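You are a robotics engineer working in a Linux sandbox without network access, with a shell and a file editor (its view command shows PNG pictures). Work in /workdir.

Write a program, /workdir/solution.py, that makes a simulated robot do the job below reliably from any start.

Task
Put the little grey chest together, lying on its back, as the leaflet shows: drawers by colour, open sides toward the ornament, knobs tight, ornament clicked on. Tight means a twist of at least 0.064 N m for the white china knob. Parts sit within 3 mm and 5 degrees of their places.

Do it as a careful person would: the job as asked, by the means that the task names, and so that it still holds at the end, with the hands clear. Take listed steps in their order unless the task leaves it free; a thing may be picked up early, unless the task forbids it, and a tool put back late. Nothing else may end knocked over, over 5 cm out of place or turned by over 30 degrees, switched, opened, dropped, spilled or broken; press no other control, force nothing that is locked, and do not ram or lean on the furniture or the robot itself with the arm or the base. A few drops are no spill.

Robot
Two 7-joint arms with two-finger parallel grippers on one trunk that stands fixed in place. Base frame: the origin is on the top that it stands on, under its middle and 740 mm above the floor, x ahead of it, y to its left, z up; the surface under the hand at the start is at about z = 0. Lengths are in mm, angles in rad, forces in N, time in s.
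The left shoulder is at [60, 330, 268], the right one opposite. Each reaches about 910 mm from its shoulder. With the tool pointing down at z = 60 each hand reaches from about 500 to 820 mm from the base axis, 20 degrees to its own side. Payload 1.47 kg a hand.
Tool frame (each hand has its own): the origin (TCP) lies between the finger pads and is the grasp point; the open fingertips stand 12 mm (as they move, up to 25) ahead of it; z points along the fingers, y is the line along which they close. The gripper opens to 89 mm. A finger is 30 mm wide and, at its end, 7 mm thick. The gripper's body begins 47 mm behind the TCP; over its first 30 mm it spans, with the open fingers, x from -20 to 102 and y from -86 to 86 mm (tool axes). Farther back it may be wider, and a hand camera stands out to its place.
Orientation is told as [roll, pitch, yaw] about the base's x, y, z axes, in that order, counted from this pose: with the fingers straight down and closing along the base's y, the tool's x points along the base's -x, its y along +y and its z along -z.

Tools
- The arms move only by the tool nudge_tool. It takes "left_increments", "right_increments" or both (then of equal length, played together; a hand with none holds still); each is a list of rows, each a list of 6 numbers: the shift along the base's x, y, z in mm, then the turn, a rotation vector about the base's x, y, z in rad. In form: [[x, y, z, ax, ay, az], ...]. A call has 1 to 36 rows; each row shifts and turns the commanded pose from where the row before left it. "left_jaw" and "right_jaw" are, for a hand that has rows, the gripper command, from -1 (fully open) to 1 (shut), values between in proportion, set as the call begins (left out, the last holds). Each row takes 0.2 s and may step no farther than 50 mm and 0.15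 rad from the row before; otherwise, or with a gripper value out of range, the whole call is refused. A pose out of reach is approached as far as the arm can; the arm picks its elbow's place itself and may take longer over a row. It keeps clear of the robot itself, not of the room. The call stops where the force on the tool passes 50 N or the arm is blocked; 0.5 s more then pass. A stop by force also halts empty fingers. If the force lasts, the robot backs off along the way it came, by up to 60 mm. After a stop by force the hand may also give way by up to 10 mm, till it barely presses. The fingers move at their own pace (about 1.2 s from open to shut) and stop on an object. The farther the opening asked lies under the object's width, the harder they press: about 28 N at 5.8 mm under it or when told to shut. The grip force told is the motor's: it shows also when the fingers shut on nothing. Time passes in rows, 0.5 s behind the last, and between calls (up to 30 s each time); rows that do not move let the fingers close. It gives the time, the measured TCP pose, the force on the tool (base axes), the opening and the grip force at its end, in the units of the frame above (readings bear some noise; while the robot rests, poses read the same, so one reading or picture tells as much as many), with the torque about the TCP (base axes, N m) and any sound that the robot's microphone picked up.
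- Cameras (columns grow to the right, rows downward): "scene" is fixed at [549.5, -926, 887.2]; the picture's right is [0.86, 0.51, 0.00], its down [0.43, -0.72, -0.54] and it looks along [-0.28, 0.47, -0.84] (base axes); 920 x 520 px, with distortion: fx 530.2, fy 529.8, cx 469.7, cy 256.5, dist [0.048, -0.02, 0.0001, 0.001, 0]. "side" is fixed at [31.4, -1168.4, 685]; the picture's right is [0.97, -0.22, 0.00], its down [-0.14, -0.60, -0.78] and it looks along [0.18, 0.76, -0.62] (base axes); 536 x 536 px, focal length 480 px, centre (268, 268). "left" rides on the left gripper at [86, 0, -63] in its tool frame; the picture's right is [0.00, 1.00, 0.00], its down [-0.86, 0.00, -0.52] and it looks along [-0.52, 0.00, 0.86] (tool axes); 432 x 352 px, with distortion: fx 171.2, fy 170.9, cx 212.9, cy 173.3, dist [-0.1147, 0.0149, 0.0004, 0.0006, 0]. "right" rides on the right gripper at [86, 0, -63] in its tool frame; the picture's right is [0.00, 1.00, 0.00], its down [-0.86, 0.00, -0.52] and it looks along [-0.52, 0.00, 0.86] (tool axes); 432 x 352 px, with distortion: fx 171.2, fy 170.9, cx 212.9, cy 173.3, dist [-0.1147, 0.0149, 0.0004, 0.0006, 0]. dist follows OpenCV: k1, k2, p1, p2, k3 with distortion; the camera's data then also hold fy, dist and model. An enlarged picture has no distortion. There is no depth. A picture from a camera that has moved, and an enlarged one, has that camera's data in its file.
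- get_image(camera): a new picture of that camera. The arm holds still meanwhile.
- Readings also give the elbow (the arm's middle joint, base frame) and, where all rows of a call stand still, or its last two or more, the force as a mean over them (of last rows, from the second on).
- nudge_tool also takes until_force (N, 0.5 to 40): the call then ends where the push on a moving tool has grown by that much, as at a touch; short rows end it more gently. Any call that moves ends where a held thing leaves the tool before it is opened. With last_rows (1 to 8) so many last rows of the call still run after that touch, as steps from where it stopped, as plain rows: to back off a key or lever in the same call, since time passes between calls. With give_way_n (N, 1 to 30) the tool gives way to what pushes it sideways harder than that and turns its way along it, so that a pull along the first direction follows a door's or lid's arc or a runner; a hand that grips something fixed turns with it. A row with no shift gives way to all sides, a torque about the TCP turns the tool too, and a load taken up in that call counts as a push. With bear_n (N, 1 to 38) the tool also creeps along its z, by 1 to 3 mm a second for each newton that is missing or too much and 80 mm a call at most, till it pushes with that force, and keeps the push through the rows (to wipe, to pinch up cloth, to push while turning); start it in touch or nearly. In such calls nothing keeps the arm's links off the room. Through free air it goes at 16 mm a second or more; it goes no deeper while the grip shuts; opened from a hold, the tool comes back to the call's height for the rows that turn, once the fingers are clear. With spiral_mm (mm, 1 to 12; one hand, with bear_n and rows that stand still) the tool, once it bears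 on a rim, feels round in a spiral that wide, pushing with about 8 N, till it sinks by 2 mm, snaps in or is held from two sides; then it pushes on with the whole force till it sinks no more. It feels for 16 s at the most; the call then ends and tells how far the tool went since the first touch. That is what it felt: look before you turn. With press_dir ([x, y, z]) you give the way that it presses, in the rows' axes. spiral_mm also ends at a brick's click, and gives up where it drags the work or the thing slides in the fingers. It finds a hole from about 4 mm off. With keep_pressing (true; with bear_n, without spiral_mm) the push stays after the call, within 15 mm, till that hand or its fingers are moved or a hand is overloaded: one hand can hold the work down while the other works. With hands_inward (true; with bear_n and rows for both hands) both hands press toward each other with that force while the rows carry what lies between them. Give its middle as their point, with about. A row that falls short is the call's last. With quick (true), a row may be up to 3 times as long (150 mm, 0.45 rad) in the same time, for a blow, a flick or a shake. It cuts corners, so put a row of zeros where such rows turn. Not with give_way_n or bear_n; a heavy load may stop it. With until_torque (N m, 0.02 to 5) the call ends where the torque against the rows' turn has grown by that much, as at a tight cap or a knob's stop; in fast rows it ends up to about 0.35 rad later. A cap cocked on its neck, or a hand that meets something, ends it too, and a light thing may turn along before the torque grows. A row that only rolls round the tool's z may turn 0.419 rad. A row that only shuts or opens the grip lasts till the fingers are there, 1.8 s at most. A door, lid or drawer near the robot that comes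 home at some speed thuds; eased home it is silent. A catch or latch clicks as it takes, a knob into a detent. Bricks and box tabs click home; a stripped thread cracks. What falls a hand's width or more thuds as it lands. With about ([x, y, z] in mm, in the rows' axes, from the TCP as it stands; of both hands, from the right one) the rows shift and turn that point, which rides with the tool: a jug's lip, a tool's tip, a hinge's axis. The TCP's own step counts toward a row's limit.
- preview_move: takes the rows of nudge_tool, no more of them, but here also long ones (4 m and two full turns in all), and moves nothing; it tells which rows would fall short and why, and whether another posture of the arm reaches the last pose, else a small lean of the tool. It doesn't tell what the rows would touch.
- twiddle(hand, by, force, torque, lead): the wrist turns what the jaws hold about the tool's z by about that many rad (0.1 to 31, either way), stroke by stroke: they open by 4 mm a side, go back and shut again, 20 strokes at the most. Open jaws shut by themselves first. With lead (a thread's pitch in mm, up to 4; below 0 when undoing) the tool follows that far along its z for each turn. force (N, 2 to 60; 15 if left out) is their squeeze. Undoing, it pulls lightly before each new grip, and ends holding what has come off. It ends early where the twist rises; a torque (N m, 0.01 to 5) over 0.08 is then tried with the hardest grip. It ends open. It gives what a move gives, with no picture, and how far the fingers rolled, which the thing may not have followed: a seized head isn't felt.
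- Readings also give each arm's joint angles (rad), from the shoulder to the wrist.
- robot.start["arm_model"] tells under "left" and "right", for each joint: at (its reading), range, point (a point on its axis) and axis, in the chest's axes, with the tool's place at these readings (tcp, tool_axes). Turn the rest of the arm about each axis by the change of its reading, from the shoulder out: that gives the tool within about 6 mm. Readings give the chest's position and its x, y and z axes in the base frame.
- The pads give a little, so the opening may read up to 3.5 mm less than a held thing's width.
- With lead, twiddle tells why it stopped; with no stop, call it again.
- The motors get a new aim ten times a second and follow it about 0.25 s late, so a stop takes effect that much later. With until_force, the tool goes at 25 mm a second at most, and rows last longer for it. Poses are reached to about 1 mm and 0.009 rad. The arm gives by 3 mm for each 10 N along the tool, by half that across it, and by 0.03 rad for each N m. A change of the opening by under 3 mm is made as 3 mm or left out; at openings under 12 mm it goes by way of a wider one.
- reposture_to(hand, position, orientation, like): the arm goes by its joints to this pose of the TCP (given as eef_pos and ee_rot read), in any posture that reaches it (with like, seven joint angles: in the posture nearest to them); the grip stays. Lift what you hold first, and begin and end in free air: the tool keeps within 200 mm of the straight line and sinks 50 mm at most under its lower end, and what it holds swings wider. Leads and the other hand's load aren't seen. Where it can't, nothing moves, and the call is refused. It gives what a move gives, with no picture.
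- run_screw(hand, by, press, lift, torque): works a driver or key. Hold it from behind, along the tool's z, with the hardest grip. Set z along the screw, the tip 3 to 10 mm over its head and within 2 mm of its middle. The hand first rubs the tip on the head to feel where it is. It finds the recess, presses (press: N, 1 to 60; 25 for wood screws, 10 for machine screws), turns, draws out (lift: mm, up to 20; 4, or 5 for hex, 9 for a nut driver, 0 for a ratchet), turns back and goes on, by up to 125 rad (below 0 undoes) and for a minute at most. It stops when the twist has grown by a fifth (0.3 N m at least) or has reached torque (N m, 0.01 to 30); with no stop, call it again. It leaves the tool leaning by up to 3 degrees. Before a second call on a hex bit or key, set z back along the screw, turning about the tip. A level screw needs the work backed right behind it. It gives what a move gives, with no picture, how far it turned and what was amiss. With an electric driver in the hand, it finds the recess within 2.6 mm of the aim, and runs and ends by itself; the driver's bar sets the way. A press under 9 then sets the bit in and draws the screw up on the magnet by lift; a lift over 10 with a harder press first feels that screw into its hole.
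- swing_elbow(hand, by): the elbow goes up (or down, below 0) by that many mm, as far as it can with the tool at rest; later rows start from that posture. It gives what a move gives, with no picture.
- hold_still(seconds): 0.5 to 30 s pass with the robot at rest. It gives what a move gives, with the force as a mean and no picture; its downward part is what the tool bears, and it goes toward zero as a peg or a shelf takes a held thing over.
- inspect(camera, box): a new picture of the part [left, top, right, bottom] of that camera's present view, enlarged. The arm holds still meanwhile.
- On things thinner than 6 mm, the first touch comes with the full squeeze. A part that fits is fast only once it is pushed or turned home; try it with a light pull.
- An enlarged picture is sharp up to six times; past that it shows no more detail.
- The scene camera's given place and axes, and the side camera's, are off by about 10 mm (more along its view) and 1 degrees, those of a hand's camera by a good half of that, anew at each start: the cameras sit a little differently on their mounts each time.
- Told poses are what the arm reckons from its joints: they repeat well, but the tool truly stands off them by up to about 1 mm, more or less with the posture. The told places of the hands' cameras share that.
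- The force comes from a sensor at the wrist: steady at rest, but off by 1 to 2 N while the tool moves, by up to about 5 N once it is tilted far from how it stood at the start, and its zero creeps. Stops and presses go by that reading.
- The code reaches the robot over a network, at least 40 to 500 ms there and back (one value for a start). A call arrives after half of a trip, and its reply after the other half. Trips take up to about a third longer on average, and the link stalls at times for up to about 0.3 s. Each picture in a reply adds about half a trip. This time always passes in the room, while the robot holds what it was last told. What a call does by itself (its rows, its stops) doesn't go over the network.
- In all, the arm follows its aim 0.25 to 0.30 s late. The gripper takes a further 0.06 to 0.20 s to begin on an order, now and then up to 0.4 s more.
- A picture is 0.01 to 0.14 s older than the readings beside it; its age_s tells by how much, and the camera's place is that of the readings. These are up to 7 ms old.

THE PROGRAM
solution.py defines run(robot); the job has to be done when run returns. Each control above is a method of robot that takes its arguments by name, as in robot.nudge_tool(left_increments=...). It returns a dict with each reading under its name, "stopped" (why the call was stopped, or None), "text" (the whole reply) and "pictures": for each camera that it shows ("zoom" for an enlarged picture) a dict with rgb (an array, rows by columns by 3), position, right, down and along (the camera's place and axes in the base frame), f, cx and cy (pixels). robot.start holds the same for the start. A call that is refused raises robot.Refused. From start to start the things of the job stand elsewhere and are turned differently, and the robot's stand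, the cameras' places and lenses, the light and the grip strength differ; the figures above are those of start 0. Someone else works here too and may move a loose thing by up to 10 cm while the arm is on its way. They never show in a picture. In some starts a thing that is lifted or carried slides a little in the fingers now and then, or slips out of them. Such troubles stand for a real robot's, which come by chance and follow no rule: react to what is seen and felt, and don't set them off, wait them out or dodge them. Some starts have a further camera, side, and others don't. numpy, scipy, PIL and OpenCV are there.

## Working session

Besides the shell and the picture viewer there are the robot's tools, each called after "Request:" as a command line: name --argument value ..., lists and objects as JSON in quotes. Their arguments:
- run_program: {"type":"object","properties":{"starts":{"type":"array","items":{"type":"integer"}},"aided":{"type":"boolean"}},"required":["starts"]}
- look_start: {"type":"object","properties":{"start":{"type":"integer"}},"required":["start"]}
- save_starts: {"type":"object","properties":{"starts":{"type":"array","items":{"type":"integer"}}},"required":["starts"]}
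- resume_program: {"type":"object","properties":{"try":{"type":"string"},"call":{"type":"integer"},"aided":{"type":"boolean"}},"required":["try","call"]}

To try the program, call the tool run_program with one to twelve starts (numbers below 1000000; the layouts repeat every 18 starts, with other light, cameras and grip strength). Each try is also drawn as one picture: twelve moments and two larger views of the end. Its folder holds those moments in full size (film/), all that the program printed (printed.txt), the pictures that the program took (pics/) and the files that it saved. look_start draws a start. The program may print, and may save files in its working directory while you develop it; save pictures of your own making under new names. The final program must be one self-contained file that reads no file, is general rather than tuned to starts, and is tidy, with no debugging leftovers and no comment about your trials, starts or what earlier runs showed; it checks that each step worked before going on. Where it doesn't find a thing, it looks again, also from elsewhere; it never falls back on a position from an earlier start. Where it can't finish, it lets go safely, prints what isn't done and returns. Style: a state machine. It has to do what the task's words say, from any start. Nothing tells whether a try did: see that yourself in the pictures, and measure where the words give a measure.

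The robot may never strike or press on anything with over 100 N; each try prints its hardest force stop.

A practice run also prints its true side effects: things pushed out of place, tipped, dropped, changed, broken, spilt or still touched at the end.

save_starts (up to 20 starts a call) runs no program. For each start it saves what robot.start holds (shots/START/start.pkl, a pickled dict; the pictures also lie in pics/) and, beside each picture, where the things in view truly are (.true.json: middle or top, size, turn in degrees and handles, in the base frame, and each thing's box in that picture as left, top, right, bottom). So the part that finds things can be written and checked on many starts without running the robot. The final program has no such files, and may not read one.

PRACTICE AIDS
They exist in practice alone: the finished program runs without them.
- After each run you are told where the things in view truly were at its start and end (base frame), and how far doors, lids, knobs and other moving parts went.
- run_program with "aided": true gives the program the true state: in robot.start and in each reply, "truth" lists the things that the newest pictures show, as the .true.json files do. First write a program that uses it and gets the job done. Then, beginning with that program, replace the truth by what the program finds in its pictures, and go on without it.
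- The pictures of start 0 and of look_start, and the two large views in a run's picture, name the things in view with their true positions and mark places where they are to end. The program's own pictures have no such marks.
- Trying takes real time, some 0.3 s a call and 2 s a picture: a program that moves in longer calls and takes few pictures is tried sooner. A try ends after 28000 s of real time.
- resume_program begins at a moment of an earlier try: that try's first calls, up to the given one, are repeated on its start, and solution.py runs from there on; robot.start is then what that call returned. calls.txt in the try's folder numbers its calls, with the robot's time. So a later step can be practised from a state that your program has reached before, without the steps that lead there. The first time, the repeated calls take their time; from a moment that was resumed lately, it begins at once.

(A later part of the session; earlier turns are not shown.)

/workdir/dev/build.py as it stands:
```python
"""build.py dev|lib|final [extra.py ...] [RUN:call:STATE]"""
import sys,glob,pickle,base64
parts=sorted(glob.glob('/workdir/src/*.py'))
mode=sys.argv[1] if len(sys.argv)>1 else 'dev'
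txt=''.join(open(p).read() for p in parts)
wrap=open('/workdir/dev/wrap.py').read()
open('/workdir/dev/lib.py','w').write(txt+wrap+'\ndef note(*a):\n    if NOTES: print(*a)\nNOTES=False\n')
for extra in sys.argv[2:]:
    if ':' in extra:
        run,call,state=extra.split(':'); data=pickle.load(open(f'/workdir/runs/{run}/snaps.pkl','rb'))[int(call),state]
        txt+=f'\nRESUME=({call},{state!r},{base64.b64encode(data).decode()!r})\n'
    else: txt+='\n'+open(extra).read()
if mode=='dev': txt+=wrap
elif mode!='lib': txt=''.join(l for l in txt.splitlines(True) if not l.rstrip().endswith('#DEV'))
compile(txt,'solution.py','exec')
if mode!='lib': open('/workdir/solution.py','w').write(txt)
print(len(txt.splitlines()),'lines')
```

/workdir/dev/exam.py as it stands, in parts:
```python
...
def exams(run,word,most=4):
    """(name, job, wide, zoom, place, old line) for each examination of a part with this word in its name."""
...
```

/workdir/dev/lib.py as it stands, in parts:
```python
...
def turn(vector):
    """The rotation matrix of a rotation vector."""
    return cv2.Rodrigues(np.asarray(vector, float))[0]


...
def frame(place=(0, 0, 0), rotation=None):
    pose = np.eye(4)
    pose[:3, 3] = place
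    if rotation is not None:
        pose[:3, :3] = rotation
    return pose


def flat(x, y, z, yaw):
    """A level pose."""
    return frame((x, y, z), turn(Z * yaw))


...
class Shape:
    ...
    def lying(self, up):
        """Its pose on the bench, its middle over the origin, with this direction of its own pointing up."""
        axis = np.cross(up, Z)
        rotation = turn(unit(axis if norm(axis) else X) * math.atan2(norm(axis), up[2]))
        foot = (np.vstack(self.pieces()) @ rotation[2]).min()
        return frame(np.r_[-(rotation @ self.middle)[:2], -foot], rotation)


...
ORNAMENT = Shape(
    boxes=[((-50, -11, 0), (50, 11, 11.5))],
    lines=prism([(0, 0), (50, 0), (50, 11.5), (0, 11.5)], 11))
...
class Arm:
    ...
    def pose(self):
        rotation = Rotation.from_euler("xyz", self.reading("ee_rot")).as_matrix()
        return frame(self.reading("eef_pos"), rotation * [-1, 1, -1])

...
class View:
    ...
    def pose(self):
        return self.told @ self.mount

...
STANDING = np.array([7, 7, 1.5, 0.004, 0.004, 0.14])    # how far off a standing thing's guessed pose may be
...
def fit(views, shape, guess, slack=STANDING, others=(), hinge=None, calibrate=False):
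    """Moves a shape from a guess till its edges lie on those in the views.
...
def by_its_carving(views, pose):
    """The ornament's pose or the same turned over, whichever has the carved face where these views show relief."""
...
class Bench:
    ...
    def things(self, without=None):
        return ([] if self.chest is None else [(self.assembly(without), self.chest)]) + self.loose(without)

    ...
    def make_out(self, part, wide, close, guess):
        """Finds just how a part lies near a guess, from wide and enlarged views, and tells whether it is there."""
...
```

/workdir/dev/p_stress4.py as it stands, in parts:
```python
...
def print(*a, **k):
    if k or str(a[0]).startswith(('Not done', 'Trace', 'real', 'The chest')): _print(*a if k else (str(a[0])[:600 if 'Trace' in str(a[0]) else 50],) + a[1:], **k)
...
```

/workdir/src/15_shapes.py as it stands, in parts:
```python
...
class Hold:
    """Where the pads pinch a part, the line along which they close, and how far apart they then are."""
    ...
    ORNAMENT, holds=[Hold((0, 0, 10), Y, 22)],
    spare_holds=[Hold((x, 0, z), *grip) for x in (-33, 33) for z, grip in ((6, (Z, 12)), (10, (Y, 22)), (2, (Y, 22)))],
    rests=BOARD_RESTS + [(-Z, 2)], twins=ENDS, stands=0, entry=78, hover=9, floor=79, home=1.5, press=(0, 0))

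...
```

```bash
cd /workdir; python - <<'E'
from dev.ed import *
sub('15_shapes.py','''    spare_holds=[Hold((x, 0, z), *grip) for x in (-33, 33) for z, grip in ((6, (Z, 12)), (10, (Y, 22)), (2, (Y, 22)))],
''','''    spare_holds=[Hold((end * x, 0, z), *grip) for end in (-1, 1)
                 for x, z, grip in ((33, 6, (Z, 12)), (33, 10, (Y, 22)), (42, 2, (Y, 22)))],
''')
E
cd dev; python build.py lib; (timeout 240 python t72.py 0 > /tmp/o1.txt 2>&1 & timeout 240 python t72.py 1 > /tmp/o2.txt 2>&1; wait); cat /tmp/o1.txt /tmp/o2.txt
```

```text
2280 lines
 r28>[148. 110.][1. 0. 0.] r28>[ 328. -220.][1. 0. 0.] r18>[ 370. -550.][0. 0. 1.] r21 seat
83 ornament [-0. -0. -1.]  l28>hand seat 2
83 ornament [0. 1. 0.]  l28>[250. -76.][0. 1. 0.] r24>hand seat 11
85 ornament [-0. -0. -1.]  r28>hand seat 1
85 ornament [0. 1. 0.]  r28>[ 424. -310.][0. 1. 0.] r21>hand seat 53
87 ornament [-0. -0. -1.]  r28>hand seat 2
87 ornament [0. 1. 0.]  r28>[134. -74.][0. 1. 0.] r14>hand seat 19
89 ornament [-0. -0. -1.]  l17>hand seat 2
89 ornament [0. 1. 0.]  l19>[164. -96.][0. 1. 0.] l28>hand seat 48
91 ornament [-0. -0. -1.]  l28>hand seat 1
91 ornament [0. 1. 0.]  l28>hand seat 2
84 ornament [-0. -0. -1.]  l28>hand seat 2
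84 ornament [0. 1. 0.]  l28>[310. -64.][0. 1. 0.] r28>hand seat 9
86 ornament [-0. -0. -1.]  l28>hand seat 2
86 ornament [0. 1. 0.]  l26>hand seat 3
88 ornament [-0. -0. -1.]  r28>hand seat 1
88 ornament [0. 1. 0.]  r28>[466.  50.][0. 1. 0.] l12>hand seat 52
90 ornament [-0. -0. -1.]  r28>hand>[280. -70.][0. 0. 1.] r28 seat 2
90 ornament [0. 1. 0.]  r28>[126.  -6.][0. 1. 0.] l28>hand seat 44
92 ornament [-0. -0. -1.]  l28>hand seat 2
92 ornament [0. 1. 0.]  l28>[ 126. -104.][0. 1. 0.] l28>hand seat 88
```

```bash
cd /workdir/dev; cat > t74.py <<'E'
from exam import *
np.set_printoptions(suppress=True,linewidth=220,precision=2)
votes=[]; lib.note=lambda *a: votes.append(a[1]) if 'carving' in a[0] else None
for run in sys.argv[1:]:
    for name,J,W,Zm,g,m in exams(run,'ornament',4):
        if m[1]!='True': continue
        part,B=J['part'],J['bench']
        old=np.array(re.findall(r'\[([^\]]*)\]',m[5])[1].split(),float)
        ok=B.make_out(part,W,Zm,frame(g)@frame(-ORNAMENT.middle))
        print(run,g,'was',old,'now',ok,ok and part.pose[2,:3].round(2),votes[-1],flush=True)
        if run=='034_start16':
            for yaw in np.arange(0,math.pi,.1):
                pass
            best=max((fit(W+Zm,ORNAMENT,flat(*g[:2],75,yaw)@ORNAMENT.lying(Y),STANDING,B.things(part)) for yaw in np.arange(0,math.pi,.2)),key=lambda f:f.evidence)
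            for P in (best.pose,best.pose@frame(ORNAMENT.high*Z,turn(math.pi*X))):
                Q=by_its_carving(Zm,P); print('   on edge',round(best.support,2),votes[-1],'carved face looks along',Q[:3,2].round(2))
E
(python t74.py 028_start0 028_start12 028_start13 028_start3 028_start5 028_start6 > /tmp/o1.txt 2>&1 & python t74.py 028_start7 034_start16 034_start4 034_start8 > /tmp/o2.txt 2>&1; wait); cat /tmp/o1.txt /tmp/o2.txt; grep -A1 "examined True" ../runs/034_start16/notes.txt | tail -2
```

```text
028_start0 [ 151. -741.    6.] was [0. 0. 1.] now True [0. 0. 1.] 3.27
028_start12 [ 106. -164.    6.] was [0.   0.15 0.99] now True [0. 0. 1.] 3.2
028_start13 [ 238. -683.    6.] was [0. 0. 1.] now True [0. 0. 1.] -3.11
028_start3 [ 211. -189.    6.] was [ 0.01 -0.05 -1.  ] now True [0.01 0.05 1.  ] -2.85
028_start3 [ 237. -202.    6.] was [0. 0. 1.] now True [0. 0. 1.] -2.92
028_start3 [ 238. -205.    6.] was [-0.01  0.07 -1.  ] now True [0.01 0.07 1.  ] 2.95
028_start3 [ 262. -221.    6.] was [ 0.01 -0.03 -1.  ] now True [0. 0. 1.] 2.95
028_start5 [ 278. -269.    6.] was [0. 0. 1.] now True [0. 0. 1.] 3.42
028_start6 [  32. -703.    6.] was [0. 0. 1.] now True [0. 0. 1.] 3.29
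028_start7 [ 258. -329.    6.] was [0. 0. 1.] now True [0. 0. 1.] 3.06
034_start16 [ 358. -252.   86.] was [ 0. -1. -0.] now True [ 0. -1. -0.] -0.55
   on edge 0.81 0.64 carved face looks along [ 0.98 -0.2  -0.  ]
   on edge 0.81 -0.56 carved face looks along [ 0.98 -0.2  -0.  ]
034_start16 [ 364. -216.   86.] was [0. 1. 0.] now True [-0.01  0.33 -0.94] -2.12
   on edge 0.82 0.38 carved face looks along [ 0.98 -0.2  -0.  ]
   on edge 0.82 -0.26 carved face looks along [ 0.98 -0.2  -0.  ]
034_start4 [ 367. -230.   81.] was [-0.    0.04 -1.  ] now True [0.   0.04 1.  ] 3.14
034_start4 [ 368. -197.   81.] was [0.   0.03 1.  ] now True [0.   0.03 1.  ] 3.15
034_start8 [ 282. -315.   81.] was [ 0.03  0.26 -0.97] now True [-0.03  0.26  0.97] -3.13
034_start8 [ 281. -319.   81.] was [-0.04 -0.51 -0.86] now True [-0.04  0.51  0.86] -2.84
034_start8 [ 283. -314.   81.] was [0.   0.53 0.85] now True [-0.    0.43  0.9 ] 0.17
034_start8 [ 283. -313.   81.] was [-0.    0.51 -0.86] now True [-0.   -0.51  0.86] -2.93
   examined True 6 4 [ 364. -216.   86.] [ 364.  -215.2   87. ] [0. 1. 0.]
[2458s n883 c880 r2540] PICK ornament
```

```bash
cd /workdir && ls && ls dev | head -100 && ls runs | tail -20 && wc -l src/*.py solution.py dev/final_030.py
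```

```text
dev
pics
runs
shots
solution.py
src
start0
v
base.py
benches.py
bound.pkl
build.py
calls.py
col.py
drops.py
dump.py
ed.py
ends.py
exam.py
final_030.py
good_022.py
kin.py
leaf.py
lib.py
load.py
m6.npy
meas.py
mont.py
p1.py
p2.py
p_drop.py
p_one.py
p_stress.py
p_stress2.py
p_stress3.py
p_stress4.py
p_up.py
pics.py
probe.py
show.py
slips.py
src_030
src_bak1
src_bak2
src_bak3
src_bak4
src_bak5
src_bak6
src_bak7
st.py
stops.py
t10.py
t11.py
t12.py
t13.py
t14.py
t15.py
t16.py
t17.py
t18.py
t19.py
t2.py
t20.py
t21.py
t22.py
t23.py
t24.py
t25.py
t26.py
t27.py
t28.py
t3.py
t30.py
t31.py
t32.py
t33.py
t34.py
t35.py
t36.py
t37.py
t38.py
t39.py
t39f.py
t4.py
t40.py
t41.py
t42.py
t43.py
t44.py
t45.py
t46.py
t47.py
t48.py
t49.py
t5.py
t50.py
t51.py
t52.py
t53.py
t54.py
t55.py
t56.py
t57.py
t58.py
t59.py
t6.py
t60.py
t61.py
030_start98
030_start99
031_start0
031_start12
031_start13
031_start3
031_start5
031_start6
031_start7
031_start9
032_start9
033_start9
034_start1
034_start10
034_start11
034_start15
034_start16
034_start2
034_start4
034_start8
    20 src/00_head.py
    94 src/10_geom.py
   197 src/15_shapes.py
   244 src/20_arm.py
   151 src/25_room.py
    63 src/30_view.py
    96 src/32_find.py
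   186 src/35_fit.py
   108 src/37_tumbled.py
   213 src/40_bench.py
   222 src/50_plan.py
   133 src/55_crew.py
   553 src/60_job.py
  2345 solution.py
  2200 dev/final_030.py
  6825 total
```

```bash
cd /workdir && cat dev/build.py && cat dev/p_stress4.py && diff -r dev/src_030 src | head -600
```

```text
"""build.py dev|lib|final [extra.py ...] [RUN:call:STATE]"""
import sys,glob,pickle,base64
parts=sorted(glob.glob('/workdir/src/*.py'))
mode=sys.argv[1] if len(sys.argv)>1 else 'dev'
txt=''.join(open(p).read() for p in parts)
wrap=open('/workdir/dev/wrap.py').read()
open('/workdir/dev/lib.py','w').write(txt+wrap+'\ndef note(*a):\n    if NOTES: print(*a)\nNOTES=False\n')
for extra in sys.argv[2:]:
    if ':' in extra:
        run,call,state=extra.split(':'); data=pickle.load(open(f'/workdir/runs/{run}/snaps.pkl','rb'))[int(call),state]
        txt+=f'\nRESUME=({call},{state!r},{base64.b64encode(data).decode()!r})\n'
    else: txt+='\n'+open(extra).read()
if mode=='dev': txt+=wrap
elif mode!='lib': txt=''.join(l for l in txt.splitlines(True) if not l.rstrip().endswith('#DEV'))
compile(txt,'solution.py','exec')
if mode!='lib': open('/workdir/solution.py','w').write(txt)
print(len(txt.splitlines()),'lines')
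import random
PATIENCE = 12
class StressJob(Job):
    """Drops parts on purpose over the chest."""
    def next(self):
        state = Job.next(self)
        if self.part is not None:
            i = self.bench.parts.index(self.part)
            
            self.to_drop = random.random() < (0 if i < 9 else 0.3 if i < 15 else 0.85)
        return state
    def carry(self):
        arm, reach = self.arm, self.errand.place
        if getattr(self, 'to_drop', 0):
            self.to_drop = 0
            self.park(self.planner.other(arm))
            self.cross(arm, reach.joints, reach.high)
            at = put(self.bench.chest, (random.uniform(-85, 85), random.uniform(-50, 65), 0))
            side = np.random.normal(0, 5, 2)
            arm.step(np.r_[at[:2] - arm.pose[:2, 3] - 2 * side, random.uniform(-50, 0), 0, 0, 0], 14)
            part, arm.load = arm.load, None
            arm.rows([[*side, 0, 0, 0, 0]] * 3, arm.width + 8)
            note('   DROP', self.part.name, at.round())
            arm.load = part
            arm.rows([[0] * 6] * 8, 0)
        return Job.carry(self)
_print = print
def print(*a, **k):
    if k or str(a[0]).startswith(('Not done', 'Trace', 'real', 'The chest')): _print(*a if k else (str(a[0])[:600 if 'Trace' in str(a[0]) else 50],) + a[1:], **k)
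def _run(robot):
    job = StressJob(robot); seed = int(abs(job.arms[0].pose[0, 3] * 1000 + job.arms[1].pose[1, 3] * 77)) % 100000; random.seed(seed); np.random.seed(seed)
    job.p_div = 0.2
    job.run()
diff -r dev/src_030/00_head.py src/00_head.py
6a7
> import heapq
diff -r dev/src_030/15_shapes.py src/15_shapes.py
172,173c172,174
<     spare_holds=[Hold((x, 0, z), *grip) for x in (-33, 33) for z, grip in ((6, (Z, 12)), (10, (Y, 22)))],
<     rests=BOARD_RESTS, twins=ENDS, stands=0, entry=78, hover=9, floor=79, home=1.5, press=(0, 0))
---
>     spare_holds=[Hold((end * x, 0, z), *grip) for end in (-1, 1)
>                  for x, z, grip in ((33, 6, (Z, 12)), (33, 10, (Y, 22)), (42, 2, (Y, 22)))],
>     rests=BOARD_RESTS + [(-Z, 2)], twins=ENDS, stands=0, entry=78, hover=9, floor=79, home=1.5, press=(0, 0))
diff -r dev/src_030/20_arm.py src/20_arm.py
40a41,44
> def fingertip_corners(width):
>     return [(x, side * (width / 2 + 7), fingertips_ahead(width)) for x in (-15, 15) for side in (-1, 1)]
> 
> 
diff -r dev/src_030/37_tumbled.py src/37_tumbled.py
39c39
< def likely_poses(views, shape, colour, place, others):
---
> def likely_poses(views, shape, colour, place, others, pile):
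43c43
<     reach, pile = 35 + 0.5 * half.max(), 75 if half.min() < 5 else 28   # a board may lie across other things
---
>     reach = 35 + 0.5 * half.max()
67,69c67,72
< def fit_anyhow(wide, close, shape, colour, guess, others):
<     """Fits a shape that lies near a guess in any pose: first to its colour in wide views, then to its edges."""
<     found, distinct = likely_poses(wide, shape, colour, put(guess, shape.middle), others), [guess]
---
> def fit_anyhow(wide, close, shape, colour, guess, others, pile):
>     """Fits a shape that lies near a guess in any pose: first to its colour in wide views, then to its edges.
> 
>     `pile` is how high above the bench other things may hold it.
>     """
>     found, distinct = likely_poses(wide, shape, colour, put(guess, shape.middle), others, pile), [guess]
90a94,108
> 
> 
> def by_its_carving(views, pose):
>     """The ornament's pose or the same turned over, whichever has the carved face where these views show relief."""
>     votes = 0.1 * pose[2, 2]
>     for view in views:
>         facing = unit(put(inverse(pose), view.pose[:3, 3]))[2]
>         level = ORNAMENT.high[2] if facing > 0 else 0
>         face = put(pose, np.stack(np.meshgrid(np.arange(-24, 24, 0.5), np.arange(-7, 8), level), axis=-1)[:, :, 0])
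>         if view.sees(face).mean() > 0.8:
>             tone = np.log(view.sample(view.pixels(face)).sum(axis=2) + 9)
>             fine, coarse = (ndimage.gaussian_filter(tone, (0.5, blur)) for blur in (1, 3))
>             votes += facing * math.log(np.clip(np.median(abs(fine - coarse)) / 0.006, 0.4, 2.5))
>     note("   carving", round(votes, 2))  #DEV
>     return pose if votes > 0 else pose @ frame(ORNAMENT.high * Z, turn(math.pi * X))
diff -r dev/src_030/40_bench.py src/40_bench.py
7a8,9
> ROLLED = STANDING * [0.6, 0.6, 1, 1, 1, 1.5]            # for a fallen knob on the bench
> ASKEW = np.array([4, 4, 3, 0.12, 0.12, 0.2])            # for one that lies on the chest
64a67,70
>     def by_chest(self, place, margin):
>         """Whether a place lies within so many mm of the chest's outline."""
>         return inside(place * [1, 1, 0] + RIM / 2 * Z, [(CHEST, self.chest)], margin)
> 
100a107,115
>     def leads(self, part, views, region, fallen):
>         """The poses in which these views may show a lost part, the best first; a fallen one may lie on the chest."""
>         rests, middle = part.kind.all_rests(), part.kind.shape.middle
>         raised = [shifted(rest, FRONT * Z) for rest in rests if fallen]
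>         above = (one for one in self.candidates(part, views, region_round(self.chest, 180), raised, {}, 1)
>                  if self.by_chest(put(one[1].pose, middle), 10))
>         below = self.candidates(part, views, region, rests, {}, 0.65)
>         return (best.pose for _, best in heapq.merge(above, below, key=lambda one: -one[0]))
> 
112c127,128
<         return inside(put(pose, shape.middle), [thing for thing in self.loose(part) if thing[0] is shape], -2)
---
>         known = self.loose(part) + [(other.kind.shape, self.chest @ other.seat) for other in self.parts if other.seated]
>         return inside(put(pose, shape.middle), [thing for thing in known if thing[0] is shape], -2)
121c137,140
<             best = fit_anyhow(wide, close, shape, part.colour, guess, others)
---
>             pile = 85 if self.by_chest(put(guess, shape.middle), 10) else 75 if shape.half.min() < 5 else 28
>             best = fit_anyhow(wide, close, shape, part.colour, guess, others, pile)
>             if kind is ORNAMENTS:
>                 best.pose = by_its_carving(close, best.pose)
131a151,152
>         raised, others = put(pose, KNOB.middle)[2] > RIM, self.things(part)
>         rests = KNOBS.all_rests() + [KNOB.lying(X + slope * Z) for slope in (0.6, -0.3) if raised]
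134,136c155,158
<             guesses = [flat(*place[:2], 0, yaw) @ rest for rest in KNOBS.all_rests()
<                        for yaw in ALL_ROUND[:1 if abs(rest[2, 2]) > 0.99 else 6]]
<             fits = [self.best_fit(part, views, guess, STANDING * [0.6, 0.6, 1, 1, 1, 1.5]) for guess in guesses]
---
>             guesses = [flat(*place[:2], raised * (RIM + FRONT) / 2, yaw) @ rest for rest in rests
>                        for yaw in ALL_ROUND[:1 if abs(rest[2, 2]) > 0.99 else 12 if raised else 6]]
>             fits = [fit(views, KNOB, guess, ASKEW, others) if raised else self.best_fit(part, views, guess, ROLLED)
>                     for guess in guesses]
141c163
<         return pose
---
>         return fit(views, KNOB, pose, ASKEW / 2, others).pose if raised else pose
diff -r dev/src_030/50_plan.py src/50_plan.py
57a58
>         self.laid = []      # the poses in which the present part has been set aside
125a127
>         fruitless = [old.goal for old in self.failed] + [old for old in self.laid if old[2, :3] @ errand.rest[2, :3] > 0.9]
128c130
<                  and all(norm((old.goal[:3, 3] - spot)[:2]) > 80 for old in self.failed)]
---
>                  and all(norm((old[:3, 3] - spot)[:2]) > 80 for old in fruitless)]
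diff -r dev/src_030/60_job.py src/60_job.py
9c9,10
<           *(((6, 0.5, 6, 0.001, 0.04, 0.004), swing, 0.15 + abs(swing)) for swing in (0, -0.1, 0.1))]
---
>           *(((6, 0.5, 6, 0.001, 0.04, 0.004), swing, 0.15 + abs(swing)) for swing in (0, -0.1, 0.1)),
>           ((2.1, 2.1, 6, 0.03, 0.01, 0.004), 0, 0.15)]
51d51
<         self.asides = 0         # how often it has been set aside
106,107c106,107
<         self.tries = self.asides = self.misses = 0
<         self.snapped, self.setbacks = False, []
---
>         self.tries = self.misses = 0
>         self.snapped, self.setbacks, self.planner.laid = False, [], []
190,191c190,191
<         self.asides += 1
<         return State.PICK if self.asides < PATIENCE else State.FINISH
---
>         self.planner.laid.append(errand.aside)
>         return State.PICK if len(self.planner.laid) < PATIENCE else State.FINISH
287c287
<         tips = put(entry, [(x, 0, fingertips_ahead(arm.width)) for x in (-15, 15)])[:, 2].min()
---
>         tips = put(entry, fingertip_corners(arm.width))[:, 2].min()
431,432c431,432
<             for _, guess in itertools.islice(bench.candidates(part, views, region, part.kind.all_rests(), {}, 0.65), 4):
<                 place = put(guess.pose, part.kind.shape.middle)
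---
>             for guess in itertools.islice(bench.leads(part, views, region, fallen=last[2, 3] > RIM / 2), 4):
>                 place = put(guess, part.kind.shape.middle)
435c435
<                     if self.examine(guess.pose, [view for view in views if view.sees(place[None])[0]]):
---
>                     if self.examine(guess, [view for view in views if view.sees(place[None])[0]]):
```

```bash
cd /workdir && cat src/60_job.py
```

```text
# ---------------------------------------------------------------- the job

# By how much the aim is shifted, in the seat's axes, at each try to enter it.
TRIES = [(0, 0), (0, 0), (0, 0.8), (0, -0.8), (0.9, 0), (-0.9, 0), (0.7, 0.7), (-0.7, -0.7), (0.7, -0.7), (-0.7, 0.7)]
# How a part may have shifted in the fingers: the slack, its swing about the pads, and by what support that has to win.
SHIFTS = [((2.1, 2.1, 0.3, 0.001, 0.002, 0.004), 0, 0), ((2.1, 2.1, 6, 0.001, 0.004, 0.004), 0, 0.05),
          *(((6, 0.5, 6, 0.001, 0.04, 0.004), swing, 0.15 + abs(swing)) for swing in (0, -0.1, 0.1)),
          ((2.1, 2.1, 6, 0.03, 0.01, 0.004), 0, 0.15)]
TIGHT = 0.12        # N m, well over the 0.064 that is asked
THREAD = 1.0        # the pitch of the knobs' studs
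SAG = 0.3           # mm by which an arm gives for each newton along the tool
PATIENCE = 20       # setbacks or detours with one part before the job is given up


class State(Enum):
    SURVEY = auto()
    NEXT = auto()
    PICK = auto()
    CARRY = auto()
    AIM = auto()
    INSERT = auto()
    BACK_OFF = auto()
    TIGHTEN = auto()
    CLICK = auto()
    CHECK = auto()
    SET_ASIDE = auto()
    HAND_OVER = auto()
    RECOVER = auto()
    FIND_PART = auto()
    DRAG = auto()
    FIND_CHEST = auto()
    REROUTE = auto()
    REVISIT = auto()
    PULL_OUT = auto()
    FINISH = auto()
    STOP = auto()


class Job(Crew):
    """The state machine: each state is the method of its name and returns the next state."""

    def __init__(self, robot):
        super().__init__(robot)
        self.part = self.errand = self.arm = None
        self.seat = None        # the part's seat as last sighted from the working hand
        self.tries = 0          # to enter that seat
        self.snapped = False    # whether the part has been heard to snap in
        self.setbacks = []      # with this part, each with the state in which it came
        self.examined = None    # the part's pose as it was last made out from all round
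        self.misses = 0         # how often a hand has failed to take it as it now lies

    def run(self, state=State.SURVEY):
        while state is not State.STOP:
            snapshot(self, state)  #DEV
            try:
                state = getattr(self, state.name.lower())()
            except (Setback, self.robot.Refused) as trouble:
                print(f"{state.name}: {trouble}")
                note(f"!!! {state.name}: {trouble}")  #DEV
                self.setbacks.append((state, type(trouble)))
                state = State.RECOVER
        missing = [part.name for part in self.bench.parts if not part.done]
        print("Not done: " + ", ".join(missing) if missing else "The chest is put together.")

    # ---- getting to know the bench

    def survey(self):
        """Looks over the bench, fits the cameras to the chest and finds the parts."""
        for arm in self.arms:
            x, y, _ = arm.pose[:3, 3]
            arm.move(frame((min(x, 400), y, 340), arm.pose[:3, :3]), 40)
        for arm in sorted(self.arms, key=lambda arm: arm.side * arm.pose[1, 3]):
            self.park(arm)
        views = {arm: list(filter(None, [self.look_from(arm, pose) for pose in self.stations(arm)]))
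                 for arm in self.arms}
        everything = sum(views.values(), [])
        if not self.bench.find_chest(everything):
            raise Setback("the chest is not in sight")
        nearer, farther = sorted(self.arms, key=lambda arm: norm(arm.base - self.bench.chest[:3, 3]))
        self.calibrate(nearer, views[nearer], STANDING * [1, 1, 0.3, 0.3, 0.3, 1])
        self.calibrate(farther, views[farther], np.array([0.6, 0.6, 0.5, 0.002, 0.002, 0.003]))
        self.bench.find_all(everything)
        return State.NEXT

    def calibrate(self, arm, survey_views, slack):
        """Finds how a camera truly sits on its hand, from pictures of the chest taken all round it."""
        chest = self.bench.chest
        near = list(self.look_round(arm, put(chest, Z * RIM), (0, 1.5, 3.0, -1.5)))
        far = [view for view in survey_views if view.sees(put(chest, CHEST.corners)).sum() >= 6]
        for views in (near or far, near or far, near + far):
            result = max((fit([view.advanced(by) for view in views], CHEST, chest, slack, calibrate=True)
                          for by in ADVANCES), key=lambda one: one.support)
            note("   mount" + "s" * (views is near), arm.name, len(views), round(result.support, 2), result.mount[:3, 3].round(2), (1e3 * turn_of(result.mount[:3, :3])).round(1), result.pose[:3, 3].round(2))  #DEV
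            chest = slid(chest, result.pose)
            for view in near + survey_views:
                view.mount = result.mount
        if result.support < 0.65:
            raise Setback(f"the {arm.name} camera's pictures of the chest do not agree")
        arm.mount, self.bench.chest = result.mount, chest

    def next(self):
        """Turns to the leaflet's next part."""
        self.part = next((part for part in self.bench.parts if not part.done), None)
        self.tries = self.misses = 0
        self.snapped, self.setbacks, self.planner.laid = False, [], []
        return State.PICK if self.part else State.FINISH

    # ---- taking a part

    def pick(self):
        """Looks at the part from close by, closes the fingers on it and lifts it."""
        part = self.part
        if part.pose is None:
            return State.FIND_PART
        if self.misses > 1 and part.pose is self.examined and part.pose[2, 2] < 0.99:
            return State.DRAG
        errand = self.errand = self.planner.errand(part)
        arm = self.arm = errand.pick.arm
        note("   errand", arm.name, errand.pick.joints.round(2), round(errand.pick.merit), round(errand.place.merit), errand.aside is not None, part.pose[:3, 3].round())  #DEV
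        self.rise(arm)
        arm.set_opening(errand.hold.opening)
        self.come_near(errand.pick)
        planned = part.pose
        self.sight_part()
        if apart(part.pose, planned, 60) > 18:
            raise Setback(f"the {part.name} lies otherwise than it did")
        with self.following(errand.pick):
            arm.go(part.pose @ errand.grip @ frame(-Z * 32), 12, until_force=15)
            self.grasp(errand, part.pose @ errand.grip)
        self.rise(arm)
        return self.delivery()

    def delivery(self):
        """The state that follows once the part is in the fingers."""
        if self.errand.onward:
            return State.HAND_OVER
        return State.CARRY if self.errand.aside is None else State.SET_ASIDE

    def sight_part(self):
        """Measures how the part lies, from where the hand stands off from it."""
        arm, part, shape, last = self.arm, self.part, self.part.kind.shape, self.part.pose
        views, examined = [self.look(arm)], last is self.examined
        sure = examined or last[2, 2] < 0.99
        seen = self.bench.best_fit(part, views, last, STANDING * [1, 1, 0.3, 1, 1, 1], sure)
        note("   seen", round(seen.support, 2), seen.count, difference(seen.pose, last).round(3))  #DEV
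        if seen.support > 0.7:
            part.pose = seen.pose
        elif not examined and not self.bench.find(part, views, region_round(last, 190),
                                                  [shifted(last, put(last, shape.middle) * [-1, -1, 0])], {}):
            raise Lost(f"the {part.name} is not where it was")
        views += self.look_closely(arm, put(part.pose, shape.surround(14)))
        seen = Fit(part.pose)
        for slack in (NEARLY, NEARLY, FIRM):
            seen = fit(views, shape, seen.pose, slack, self.bench.things(part))
        note("   close", round(seen.support, 2), seen.count, difference(seen.pose, part.pose).round(3))  #DEV
        if seen.support < (0.5 if examined else 0.7):
            raise Lost(f"what lies there does not look like the {part.name}")
        part.pose = part.kind.nearest_twin(slid(part.pose, seen.pose), last)
        self.examined = part.pose if examined else None

    def grasp(self, errand, goal):
        """Goes the last bit to a pose and closes the fingers on the part."""
        arm, part, hold = errand.pick.arm, self.part, errand.hold
        arm.go(goal, 4, until_force=6)
        arm.set_opening(0)
        note("   grip", arm.width, (inverse(goal) @ arm.pose)[:3, 3].round(2), arm.reading("force"))  #DEV
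        if abs(arm.width - hold.width) > 3:
            width = arm.width
            arm.set_opening(hold.opening if width > 2 else 0)
            raise Missed(f"the fingers closed to {width:.0f} mm, not on the {part.name}")
        held = inverse(errand.grip)
        held = shifted(held, (put(inverse(arm.pose) @ part.pose, hold.centre) - put(held, hold.centre)) * [1, 0, 1])
        arm.load, arm.gripped, arm.taken, arm.held, self.misses = part, arm.width, held, held, 0

    def set_aside(self):
        """Puts the part down on a free spot, to be taken again."""
        arm, errand = self.arm, self.errand
        self.come_near(errand.place)
        goal = errand.aside @ inverse(arm.held)
        with self.following(errand.place):
            if arm.move(shifted(goal, 10 * Z), 6, until_force=6):
                arm.move(shifted(goal, -5 * Z), 0.7, until_force=3)
            if apart(goal, arm.pose, 0) > 16:
                raise Blocked(f"the {self.part.name} meets something before it is down")
        note("   aside", (inverse(goal) @ arm.pose)[:3, 3].round(2), arm.reading("force"), errand.aside[:3, 3].round())  #DEV
        self.part.pose, arm.load = errand.aside, None
        arm.set_opening(errand.hold.opening)
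        self.planner.laid.append(errand.aside)
        return State.PICK if len(self.planner.laid) < PATIENCE else State.FINISH

    def hand_over(self):
        """Holds the part out between the arms, where the other hand takes it the right way round."""
        giver, part, errand = self.arm, self.part, self.errand
        taker, onward = errand.onward.pick.arm, errand.onward
        self.come_near(errand.place)
        with self.following(errand.place):
            giver.go(errand.place.goal)
            part.pose = giver.pose @ giver.held
            taker.set_opening(onward.hold.opening)
            self.come_near(onward.pick)
            giver.set_opening(0)
            taker.go(part.pose @ onward.grip @ frame(-Z * 32), 12, until_force=10)
            self.grasp(onward, part.pose @ onward.grip)
        giver.load, self.arm, self.errand = None, taker, onward
        giver.set_opening(errand.hold.opening)
        self.rise(giver)
        return self.delivery()

    # ---- putting it in

    def carry(self):
        """Brings the part over the chest and makes sure that the chest is still there."""
        self.come_near(self.errand.place)
        self.sight_chest([self.look(self.arm)], NEARLY)
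        self.seat = self.bench.chest @ self.part.seat
        return State.AIM

    def sight_chest(self, views, slack):
        """Fits the chest with what is in it to these views, and returns its pose as they show it."""
        arm, bench = self.arm, self.bench
        held = [(self.part.kind.shape, arm.pose @ arm.held)] if arm.load else []
        chest = fit(views, bench.assembly(), bench.chest, slack, held + bench.loose(self.part))
        note("   chest", round(chest.support, 2), chest.count, difference(chest.pose, bench.chest).round(3))  #DEV
        doubted_before = any(trouble is ChestLost for _, trouble in self.setbacks)
        if chest.support < (0.45 if doubted_before else 0.62):
            raise ChestLost("the chest is not where it was")
        bench.chest = slid(bench.chest, chest.pose)
        return chest.pose

    def entry_pose(self):
        """The tool's pose at which the held part meets its seat."""
        return at_entry(self.part, self.seat, self.errand.twin) @ inverse(self.arm.held)

    def aim(self):
        """Holds the part over its seat and measures both in the same pictures."""
        arm, kind = self.arm, self.part.kind
        for _ in range(3):
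            known = self.measure_grip([self.look(arm)])
            if lean_of(self.entry_pose()) > 0.3:
                raise Setback(f"the {self.part.name} has swung round in the fingers")
            arm.go(shifted(self.entry_pose(), Z * (kind.hover + 6 * (not known))), 12, until_force=10)
            views = [self.look(arm)]
            mouth = put(self.seat, kind.shape.corners) * [1, 1, 0] + Z * kind.entry
            views += self.look_closely(arm, np.vstack([put(arm.pose @ arm.held, kind.shape.surround(14)), mouth]))
            known = self.measure_grip(views)
            self.measure_seat(views)
            if known and apart(shifted(self.entry_pose(), Z * kind.hover), arm.pose, 70) < 4:
                return State.INSERT
        raise Setback(f"the {self.part.name} cannot be made out in the fingers")

    def measure_grip(self, views):
        """Finds how the part sits in the fingers, and tells whether it could be made out there."""
        arm, shape, fits = self.arm, self.part.kind.shape, []
        pads = arm.pose @ frame(Z * (fingertips_ahead(arm.width) - 6))
        for slack, swing, lead in SHIFTS[:None if len(shape.lines) else 2]:
            guess = pads @ frame(rotation=turn(Y * swing)) @ inverse(pads) @ arm.pose
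            found = fit(views, shape, guess @ (arm.taken if lead < 0.1 else arm.held), np.array(slack), hinge=pads)
            slight = fits and apart(found.pose, fits[0][1].pose, 60) < 3
            fits.append((found.support - lead * (0.2 if self.tries % 3 == 2 else 2 if slight else 1), found))
        best = max(fits, key=lambda one: one[0])[1]
        note("   held", [f[1] is best for f in fits].index(True), np.array([f[1].support for f in fits]).round(2), best.count, difference(inverse(arm.pose) @ fits[0][1].pose, arm.taken).round(3), difference(inverse(arm.pose) @ (fits[1][1] if best is fits[0][1] else best).pose, arm.taken).round(3))  #DEV
        if best.support > 0.35:
            arm.held = inverse(arm.pose) @ best.pose
        return best.support > 0.35

    def measure_seat(self, views):
        """Finds the part's seat: for a knob, the stud of its drawer."""
        seat = self.sight_chest(views, FIRM) @ self.part.seat
        if self.part.kind is KNOBS:
            drawer = self.fit_drawer(views, seat, IN_CELL)
            note("   drawer", round(drawer.support, 2), drawer.count, difference(drawer.pose @ frame(Z * 70), seat).round(3))  #DEV
            seat[:3, 3] = put(drawer.pose, Z * (FRONT - FLOOR))
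        self.seat = flat(*seat[:3, 3], yaw_of(seat))

    def fit_drawer(self, views, front, slack):
        """Fits the drawer under the held knob, with its front near a pose."""
        others = [(KNOB, self.arm.pose @ self.arm.held), (self.bench.assembly(), self.bench.chest)]
        return fit(views, DRAWER, front @ frame(Z * (FLOOR - FRONT)), slack, others)

    def insert(self):
        """Lowers the part into its seat, as far as it goes without force."""
        arm, part, kind = self.arm, self.part, self.part.kind
        entry = shifted(self.entry_pose(), self.seat[:3, :2] @ TRIES[self.tries % len(TRIES)])
        top, free_torque = entry[2, 3], arm.reading("ft_torque")
        tips = put(entry, fingertip_corners(arm.width))[:, 2].min()
        way = min(tips - (self.seat[2, 3] - part.seat[2, 3]) - kind.floor, kind.entry - part.seat[2, 3] + 2)
        arm.settle(shifted(entry, 2.5 * Z), put(arm.held, kind.shape.corners[::2]), 0.5)
        note("   aimed", self.foot_error(), arm.reading("force"), arm.reading("ft_torque"))  #DEV
        arm.sink_to(top - min(way, 4), 0.6, until_force=3)
        caught = abs((arm.reading("ft_torque") - free_torque) @ entry[:3, 1]) > 0.18 or top - arm.pose[2, 3] < 2.2
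        note("   first", not caught, self.foot_error(), arm.reading("force"), arm.reading("ft_torque") - free_torque, bool(arm.reply["stopped"]))  #DEV
        if not caught or kind in (KNOBS, ORNAMENTS):
            arm.sink_to(top - way, 2 if kind.home > 4 else 1, until_force=6)
            note("   down", self.foot_error(), arm.reading("force"), arm.reading("ft_torque") - free_torque, bool(arm.reply["stopped"]))  #DEV
        if top - arm.pose[2, 3] < kind.home:
            return State.BACK_OFF
        if arm.pose[2, 3] < top - way - 0.7:
            arm.sink_to(top - way, 2)
        return self.leave_in_seat()

    def back_off(self):
        """Lifts a part that has not gone in, to aim anew; a knob that brings its drawer along has caught after all."""
        arm, part, low = self.arm, self.part, self.arm.pose[2, 3]
        arm.sink_to(self.entry_pose()[2, 3] + part.kind.hover, 5)
        if part.kind is KNOBS:
            views = [self.look(arm)]
            views += self.look_closely(arm, put(self.seat, KNOB.surround(20)))
            stayed, rose = (self.fit_drawer(views, shifted(self.seat, lift * Z), FIRM)
                            for lift in (0, arm.pose[2, 3] - low))
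            note("   hangs", round(stayed.support, 2), round(rose.support, 2))  #DEV
            if rose.support > stayed.support:
                arm.sink_to(low, 1, until_force=6)
                return self.leave_in_seat()
        self.tries += 1
        if self.tries % 7 == 0:
            raise Setback(f"the {part.name} does not go in")
        return State.AIM

    def leave_in_seat(self):
        """Counts the part as seated; only a knob stays between the fingers."""
        arm, part = self.arm, self.part
        part.seated, part.pose, arm.load = True, arm.pose @ arm.held, None
        if part.kind is not KNOBS:
            self.let_go()
        return self.fastening()

    def let_go(self):
        self.arm.load = None
        self.arm.set_opening(self.errand.hold.width + 10)

    def foot_error(self):  #DEV
        e = inverse(at_entry(self.part, self.seat, self.errand.twin)) @ self.arm.pose @ self.arm.held  #DEV
        return np.r_[e[:3, 3], 1e3 * turn_of(e[:3, :3])].round(1)  #DEV
  #DEV
    def fastening(self):
        """The state that follows once the part has been let go in its seat."""
        return {KNOBS: State.TIGHTEN, ORNAMENTS: State.CLICK}.get(self.part.kind, State.CHECK)

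    def tighten(self):
        """Screws the knob down till the wrist feels it tight."""
        arm, slide = self.arm, self.arm.held[2, 3] - inverse(self.errand.grip)[2, 3]
        for angle in (2, 12, 12, 12, 12, 12):
            reply = arm.call("twiddle", hand=arm.name, by=angle, lead=THREAD, torque=TIGHT)
            note("   twiddle", self.foot_error(), reply.get("fingers rolled"), reply.get("strokes"), reply["stopped"])  #DEV
            if "rose to the torque" in (reply["stopped"] or ""):
                return State.CHECK
            if reply["stopped"]:
                raise Blocked(f"the screwing stopped: {reply['stopped']}")
            height = max(arm.aim[2, 3] - slide, KNOBS.floor + fingertips_ahead(0))
            arm.go(pointing_down([*self.seat[:2, 3], height], yaw_of(self.errand.place.goal)), 4, until_force=15)
            arm.held, slide = inverse(self.errand.grip), 0
        raise Setback(f"the {self.part.name} does not come tight")

    def press(self, force=None):
        """Feels how far the part's top stands above its place, then pushes on it with this force, if any."""
        arm, part = self.arm, self.part
        x, opening = part.kind.press
        level = part.seat[2, 3] + part.kind.shape.high[2] + fingertips_ahead(opening)
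        clear = max(put(part.pose, part.kind.shape.corners)[:, 2].max() + fingertips_ahead(0), level) + 6
        arm.sink_to(max(clear, arm.aim[2, 3]), 10)
        arm.go(pointing_down(put(self.seat, x * X) * [1, 1, 0] + clear * Z, yaw_of(arm.aim)), 10, until_force=15)
        arm.set_opening(opening)
        arm.sink_to(level - 6, 1.5, until_force=4)
        proud = arm.pose[2, 3] - level
        part.pose = self.seat @ flat(0, 0, max(proud, 0), self.errand.twin)
        note("   press", force, round(proud, 2), arm.reading("force"))  #DEV
        if force:
            self.snapped |= "snap" in arm.rows([np.zeros(6)] * 10, bear_n=force)["text"]
            note("   pressed", round(arm.pose[2, 3] - level, 2), arm.reading("force"), self.snapped)  #DEV
            arm.sink_to(arm.aim[2, 3] + 4 + SAG * force, 5)
        return proud

    def click(self):
        """Presses the ornament onto its pegs till it snaps."""
        for force in (33, 38):
            if not self.snapped:
                self.press(force)
        if not self.snapped:
            raise Setback("the ornament did not click")
        return State.CHECK

    def check(self):
        """Feels whether the part's top is where it belongs, and pushes it home if it stands proud."""
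        part, proud = self.part, self.press()
        if proud > 2 and part.kind is not KNOBS:
            self.press(15)
            proud = self.press()
        if proud > 2:
            raise Setback(f"the {part.name} stands {proud:.0f} mm too high")
        if proud < -4:
            part.seated = False
            raise Lost(f"the {part.name} is not in its seat")
        part.done = True
        return State.NEXT

    # ---- when something goes wrong

    def recover(self):
        """Chooses what to do about the last setback."""
        part, (state, trouble) = self.part, self.setbacks[-1]
        if state is State.FINISH:
            return State.STOP
        if len(self.setbacks) > (PATIENCE if part else 3):
            return State.FINISH
        if part is None:
            return State.SURVEY
        if issubclass(trouble, ChestLost):
            return State.FIND_CHEST
        if self.arm and self.arm.load:
            return State.REROUTE
        if part.seated:
            if trouble is not Setback:
                self.planner.failed.append(self.errand.place)
            stuck = trouble is Setback and state is not State.PULL_OUT and not self.snapped
            return State.PULL_OUT if stuck else State.REVISIT
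        if issubclass(trouble, Lost) and state in (State.AIM, State.INSERT, State.BACK_OFF) and part.kind is not KNOBS:
            part.seated = True      # it may have dropped into its seat
            return self.fastening()
        if trouble is Cramped:
            return State.DRAG if part.pose is self.examined else State.FIND_PART
        self.misses += state is State.PICK and issubclass(trouble, Blocked)
        return State.FIND_PART if issubclass(trouble, Lost) or state is State.DRAG else State.PICK

    def find_part(self):
        """Looks for the part round where it was last seen, then farther afield, and examines likely places."""
        part, bench, passed = self.part, self.bench, []
        last, part.pose = bench.chest if part.pose is None else part.pose, None
        for views, region in self.sweep(last):
            for guess in itertools.islice(bench.leads(part, views, region, fallen=last[2, 3] > RIM / 2), 4):
                place = put(guess, part.kind.shape.middle)
                if all(norm(place - other) > 25 for other in passed):
                    passed.append(place)
                    if self.examine(guess, [view for view in views if view.sees(place[None])[0]]):
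                        return State.PICK
        part.pose = last
        raise Lost(f"the {part.name} is not in sight")

    def examine(self, guess, wide):
        """Adds pictures from all round a guessed pose to these, and tells whether they show the part."""
        part, close = self.part, []
        place = put(guess, part.kind.shape.middle)
        for arm in sorted(self.arms, key=lambda arm: abs(norm(arm.base - place) - 350)):
            if len(close) < 2:
                self.rise(arm)
                arm.set_opening(89)
                for view in self.look_round(arm, place, (0, 1.5, 3.0, -1.5)):
                    if view.sees(place[None])[0]:
                        wide.append(view)
                        close += self.look_closely(arm, put(guess, part.kind.shape.surround(25)))
        found = bool(wide) and self.bench.make_out(part, wide, close, guess)
        note("   examined", found, len(wide), len(close), place.round(), found and put(part.pose, part.kind.shape.middle).round(1), found and part.pose[2, :3].round(2))  #DEV
        self.examined = part.pose
        if found:
            self.bench.follow_neighbours(part, wide + close)
        return found

    def drag(self):
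        """Puts the shut fingers on a part that no hand has room to take, and draws it clear of its neighbours."""
        self.misses = 0
        reach, shift = self.planner.drag(self.part)
        note("   drag", reach.arm.name, reach.goal[:3, 3].round(), shift.round())  #DEV
        arm = self.arm = reach.arm
        self.rise(arm)
        arm.set_opening(0)
        self.come_near(reach)
        with self.following(reach):
            arm.go(reach.goal, 8, until_force=6)
        arm.sink_to(max(reach.goal[2, 3] - 45, fingertips_ahead(0) + 1), 1.5, until_force=3)
        arm.rows([np.zeros(6)] * 3 + [np.r_[shift / 16, 0, 0, 0]] * 16, bear_n=3, press_dir=[0, 0, -1])
        arm.sink_to(reach.near[2, 3], 10)
        self.part.pose = shifted(self.part.pose, shift)
        return State.FIND_PART

    def find_chest(self):
        """Looks for the chest round where it was last seen, then farther afield."""
        self.rise(self.arm)
        if not any(self.bench.find_chest(*sight) for sight in self.sweep(self.bench.chest)):
            raise ChestLost("the chest is not in sight")
        return State.REROUTE

    def reroute(self):
        """Finds another way for the held part: on to where it was bound, or to the bench to be taken anew."""
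        part, errand, planner, (state, _) = self.part, self.errand, self.planner, self.setbacks[-1]
        if not self.arm.load:
            return State.REVISIT if part.seated else State.PICK
        ways = [planner.to_other_hand if errand.onward else planner.to_seat] if errand.aside is None else []
        ways.insert(0 if state is State.BACK_OFF or len(self.setbacks) % 3 == 0 else 1, planner.to_bench)
        self.errand = next(filter(None, (way(part, errand) for way in ways)), errand)
        return self.delivery()

    def straddle(self):
        """Feels for the part in its seat, and returns the pose in which the open fingers would have it between them."""
        arm, part = self.arm, self.part
        if self.press() < -4:
            part.seated = False
            raise Lost(f"the {part.name} is not in its seat")
        goal, arm.held = part.pose @ self.errand.grip, inverse(self.errand.grip)
        arm.sink_to(arm.pose[2, 3] + 8, 4)
        self.let_go()
        arm.go(shifted(goal, Z * (arm.aim[2, 3] - goal[2, 3])), 6, until_force=15)
        goal[2, 3] = max(goal[2, 3], part.kind.floor + fingertips_ahead(self.errand.hold.width))
        return goal

    def revisit(self):
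        """Comes back, in another posture if need be, to a part that has been let go in its seat."""
        self.let_go()
        self.errand = self.planner.to_seat(self.part, self.errand) or self.errand
        self.carry()
        if self.part.kind is KNOBS:
            self.arm.go(self.straddle(), 4, until_force=6)
        return self.fastening()

    def pull_out(self):
        """Takes a part that has not gone home out of its seat again."""
        arm, part, kind, goal = self.arm, self.part, self.part.kind, self.straddle()
        if kind is KNOBS:
            arm.go(goal, 4, until_force=6)
            for _ in range(2):
                if arm.call("twiddle", hand=arm.name, by=-22, lead=-THREAD)["stopped"]:
                    break
            goal, part.pose = arm.aim, arm.aim @ inverse(self.errand.grip)
        self.grasp(self.errand, goal)
        if not arm.sink_to(self.entry_pose()[2, 3] + kind.hover, 3, until_force=12):
            self.let_go()
            raise Setback(f"the {part.name} holds fast")
        part.seated = False
        self.tries += 1
        return State.AIM

    def finish(self):
        """Puts down whatever is still held and takes the hands away."""
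        arm, part = self.arm, self.part
        if arm and arm.load:
            with suppress(Setback, self.robot.Refused):
                self.errand = self.planner.to_bench(part, self.errand) or self.errand
                if self.errand.aside is not None:
                    self.set_aside()
        if arm and arm.load:
            arm.load = None
            arm.sink_to(0, 4, until_force=4)
        if arm and part:
            self.let_go()
            arm.sink_to(max(arm.aim[2, 3], TRAVEL), 20)
            arm.way_in = None
        for arm in self.arms:
            self.park(arm)
        return State.STOP


def run(robot):
    Job(robot).run()
```

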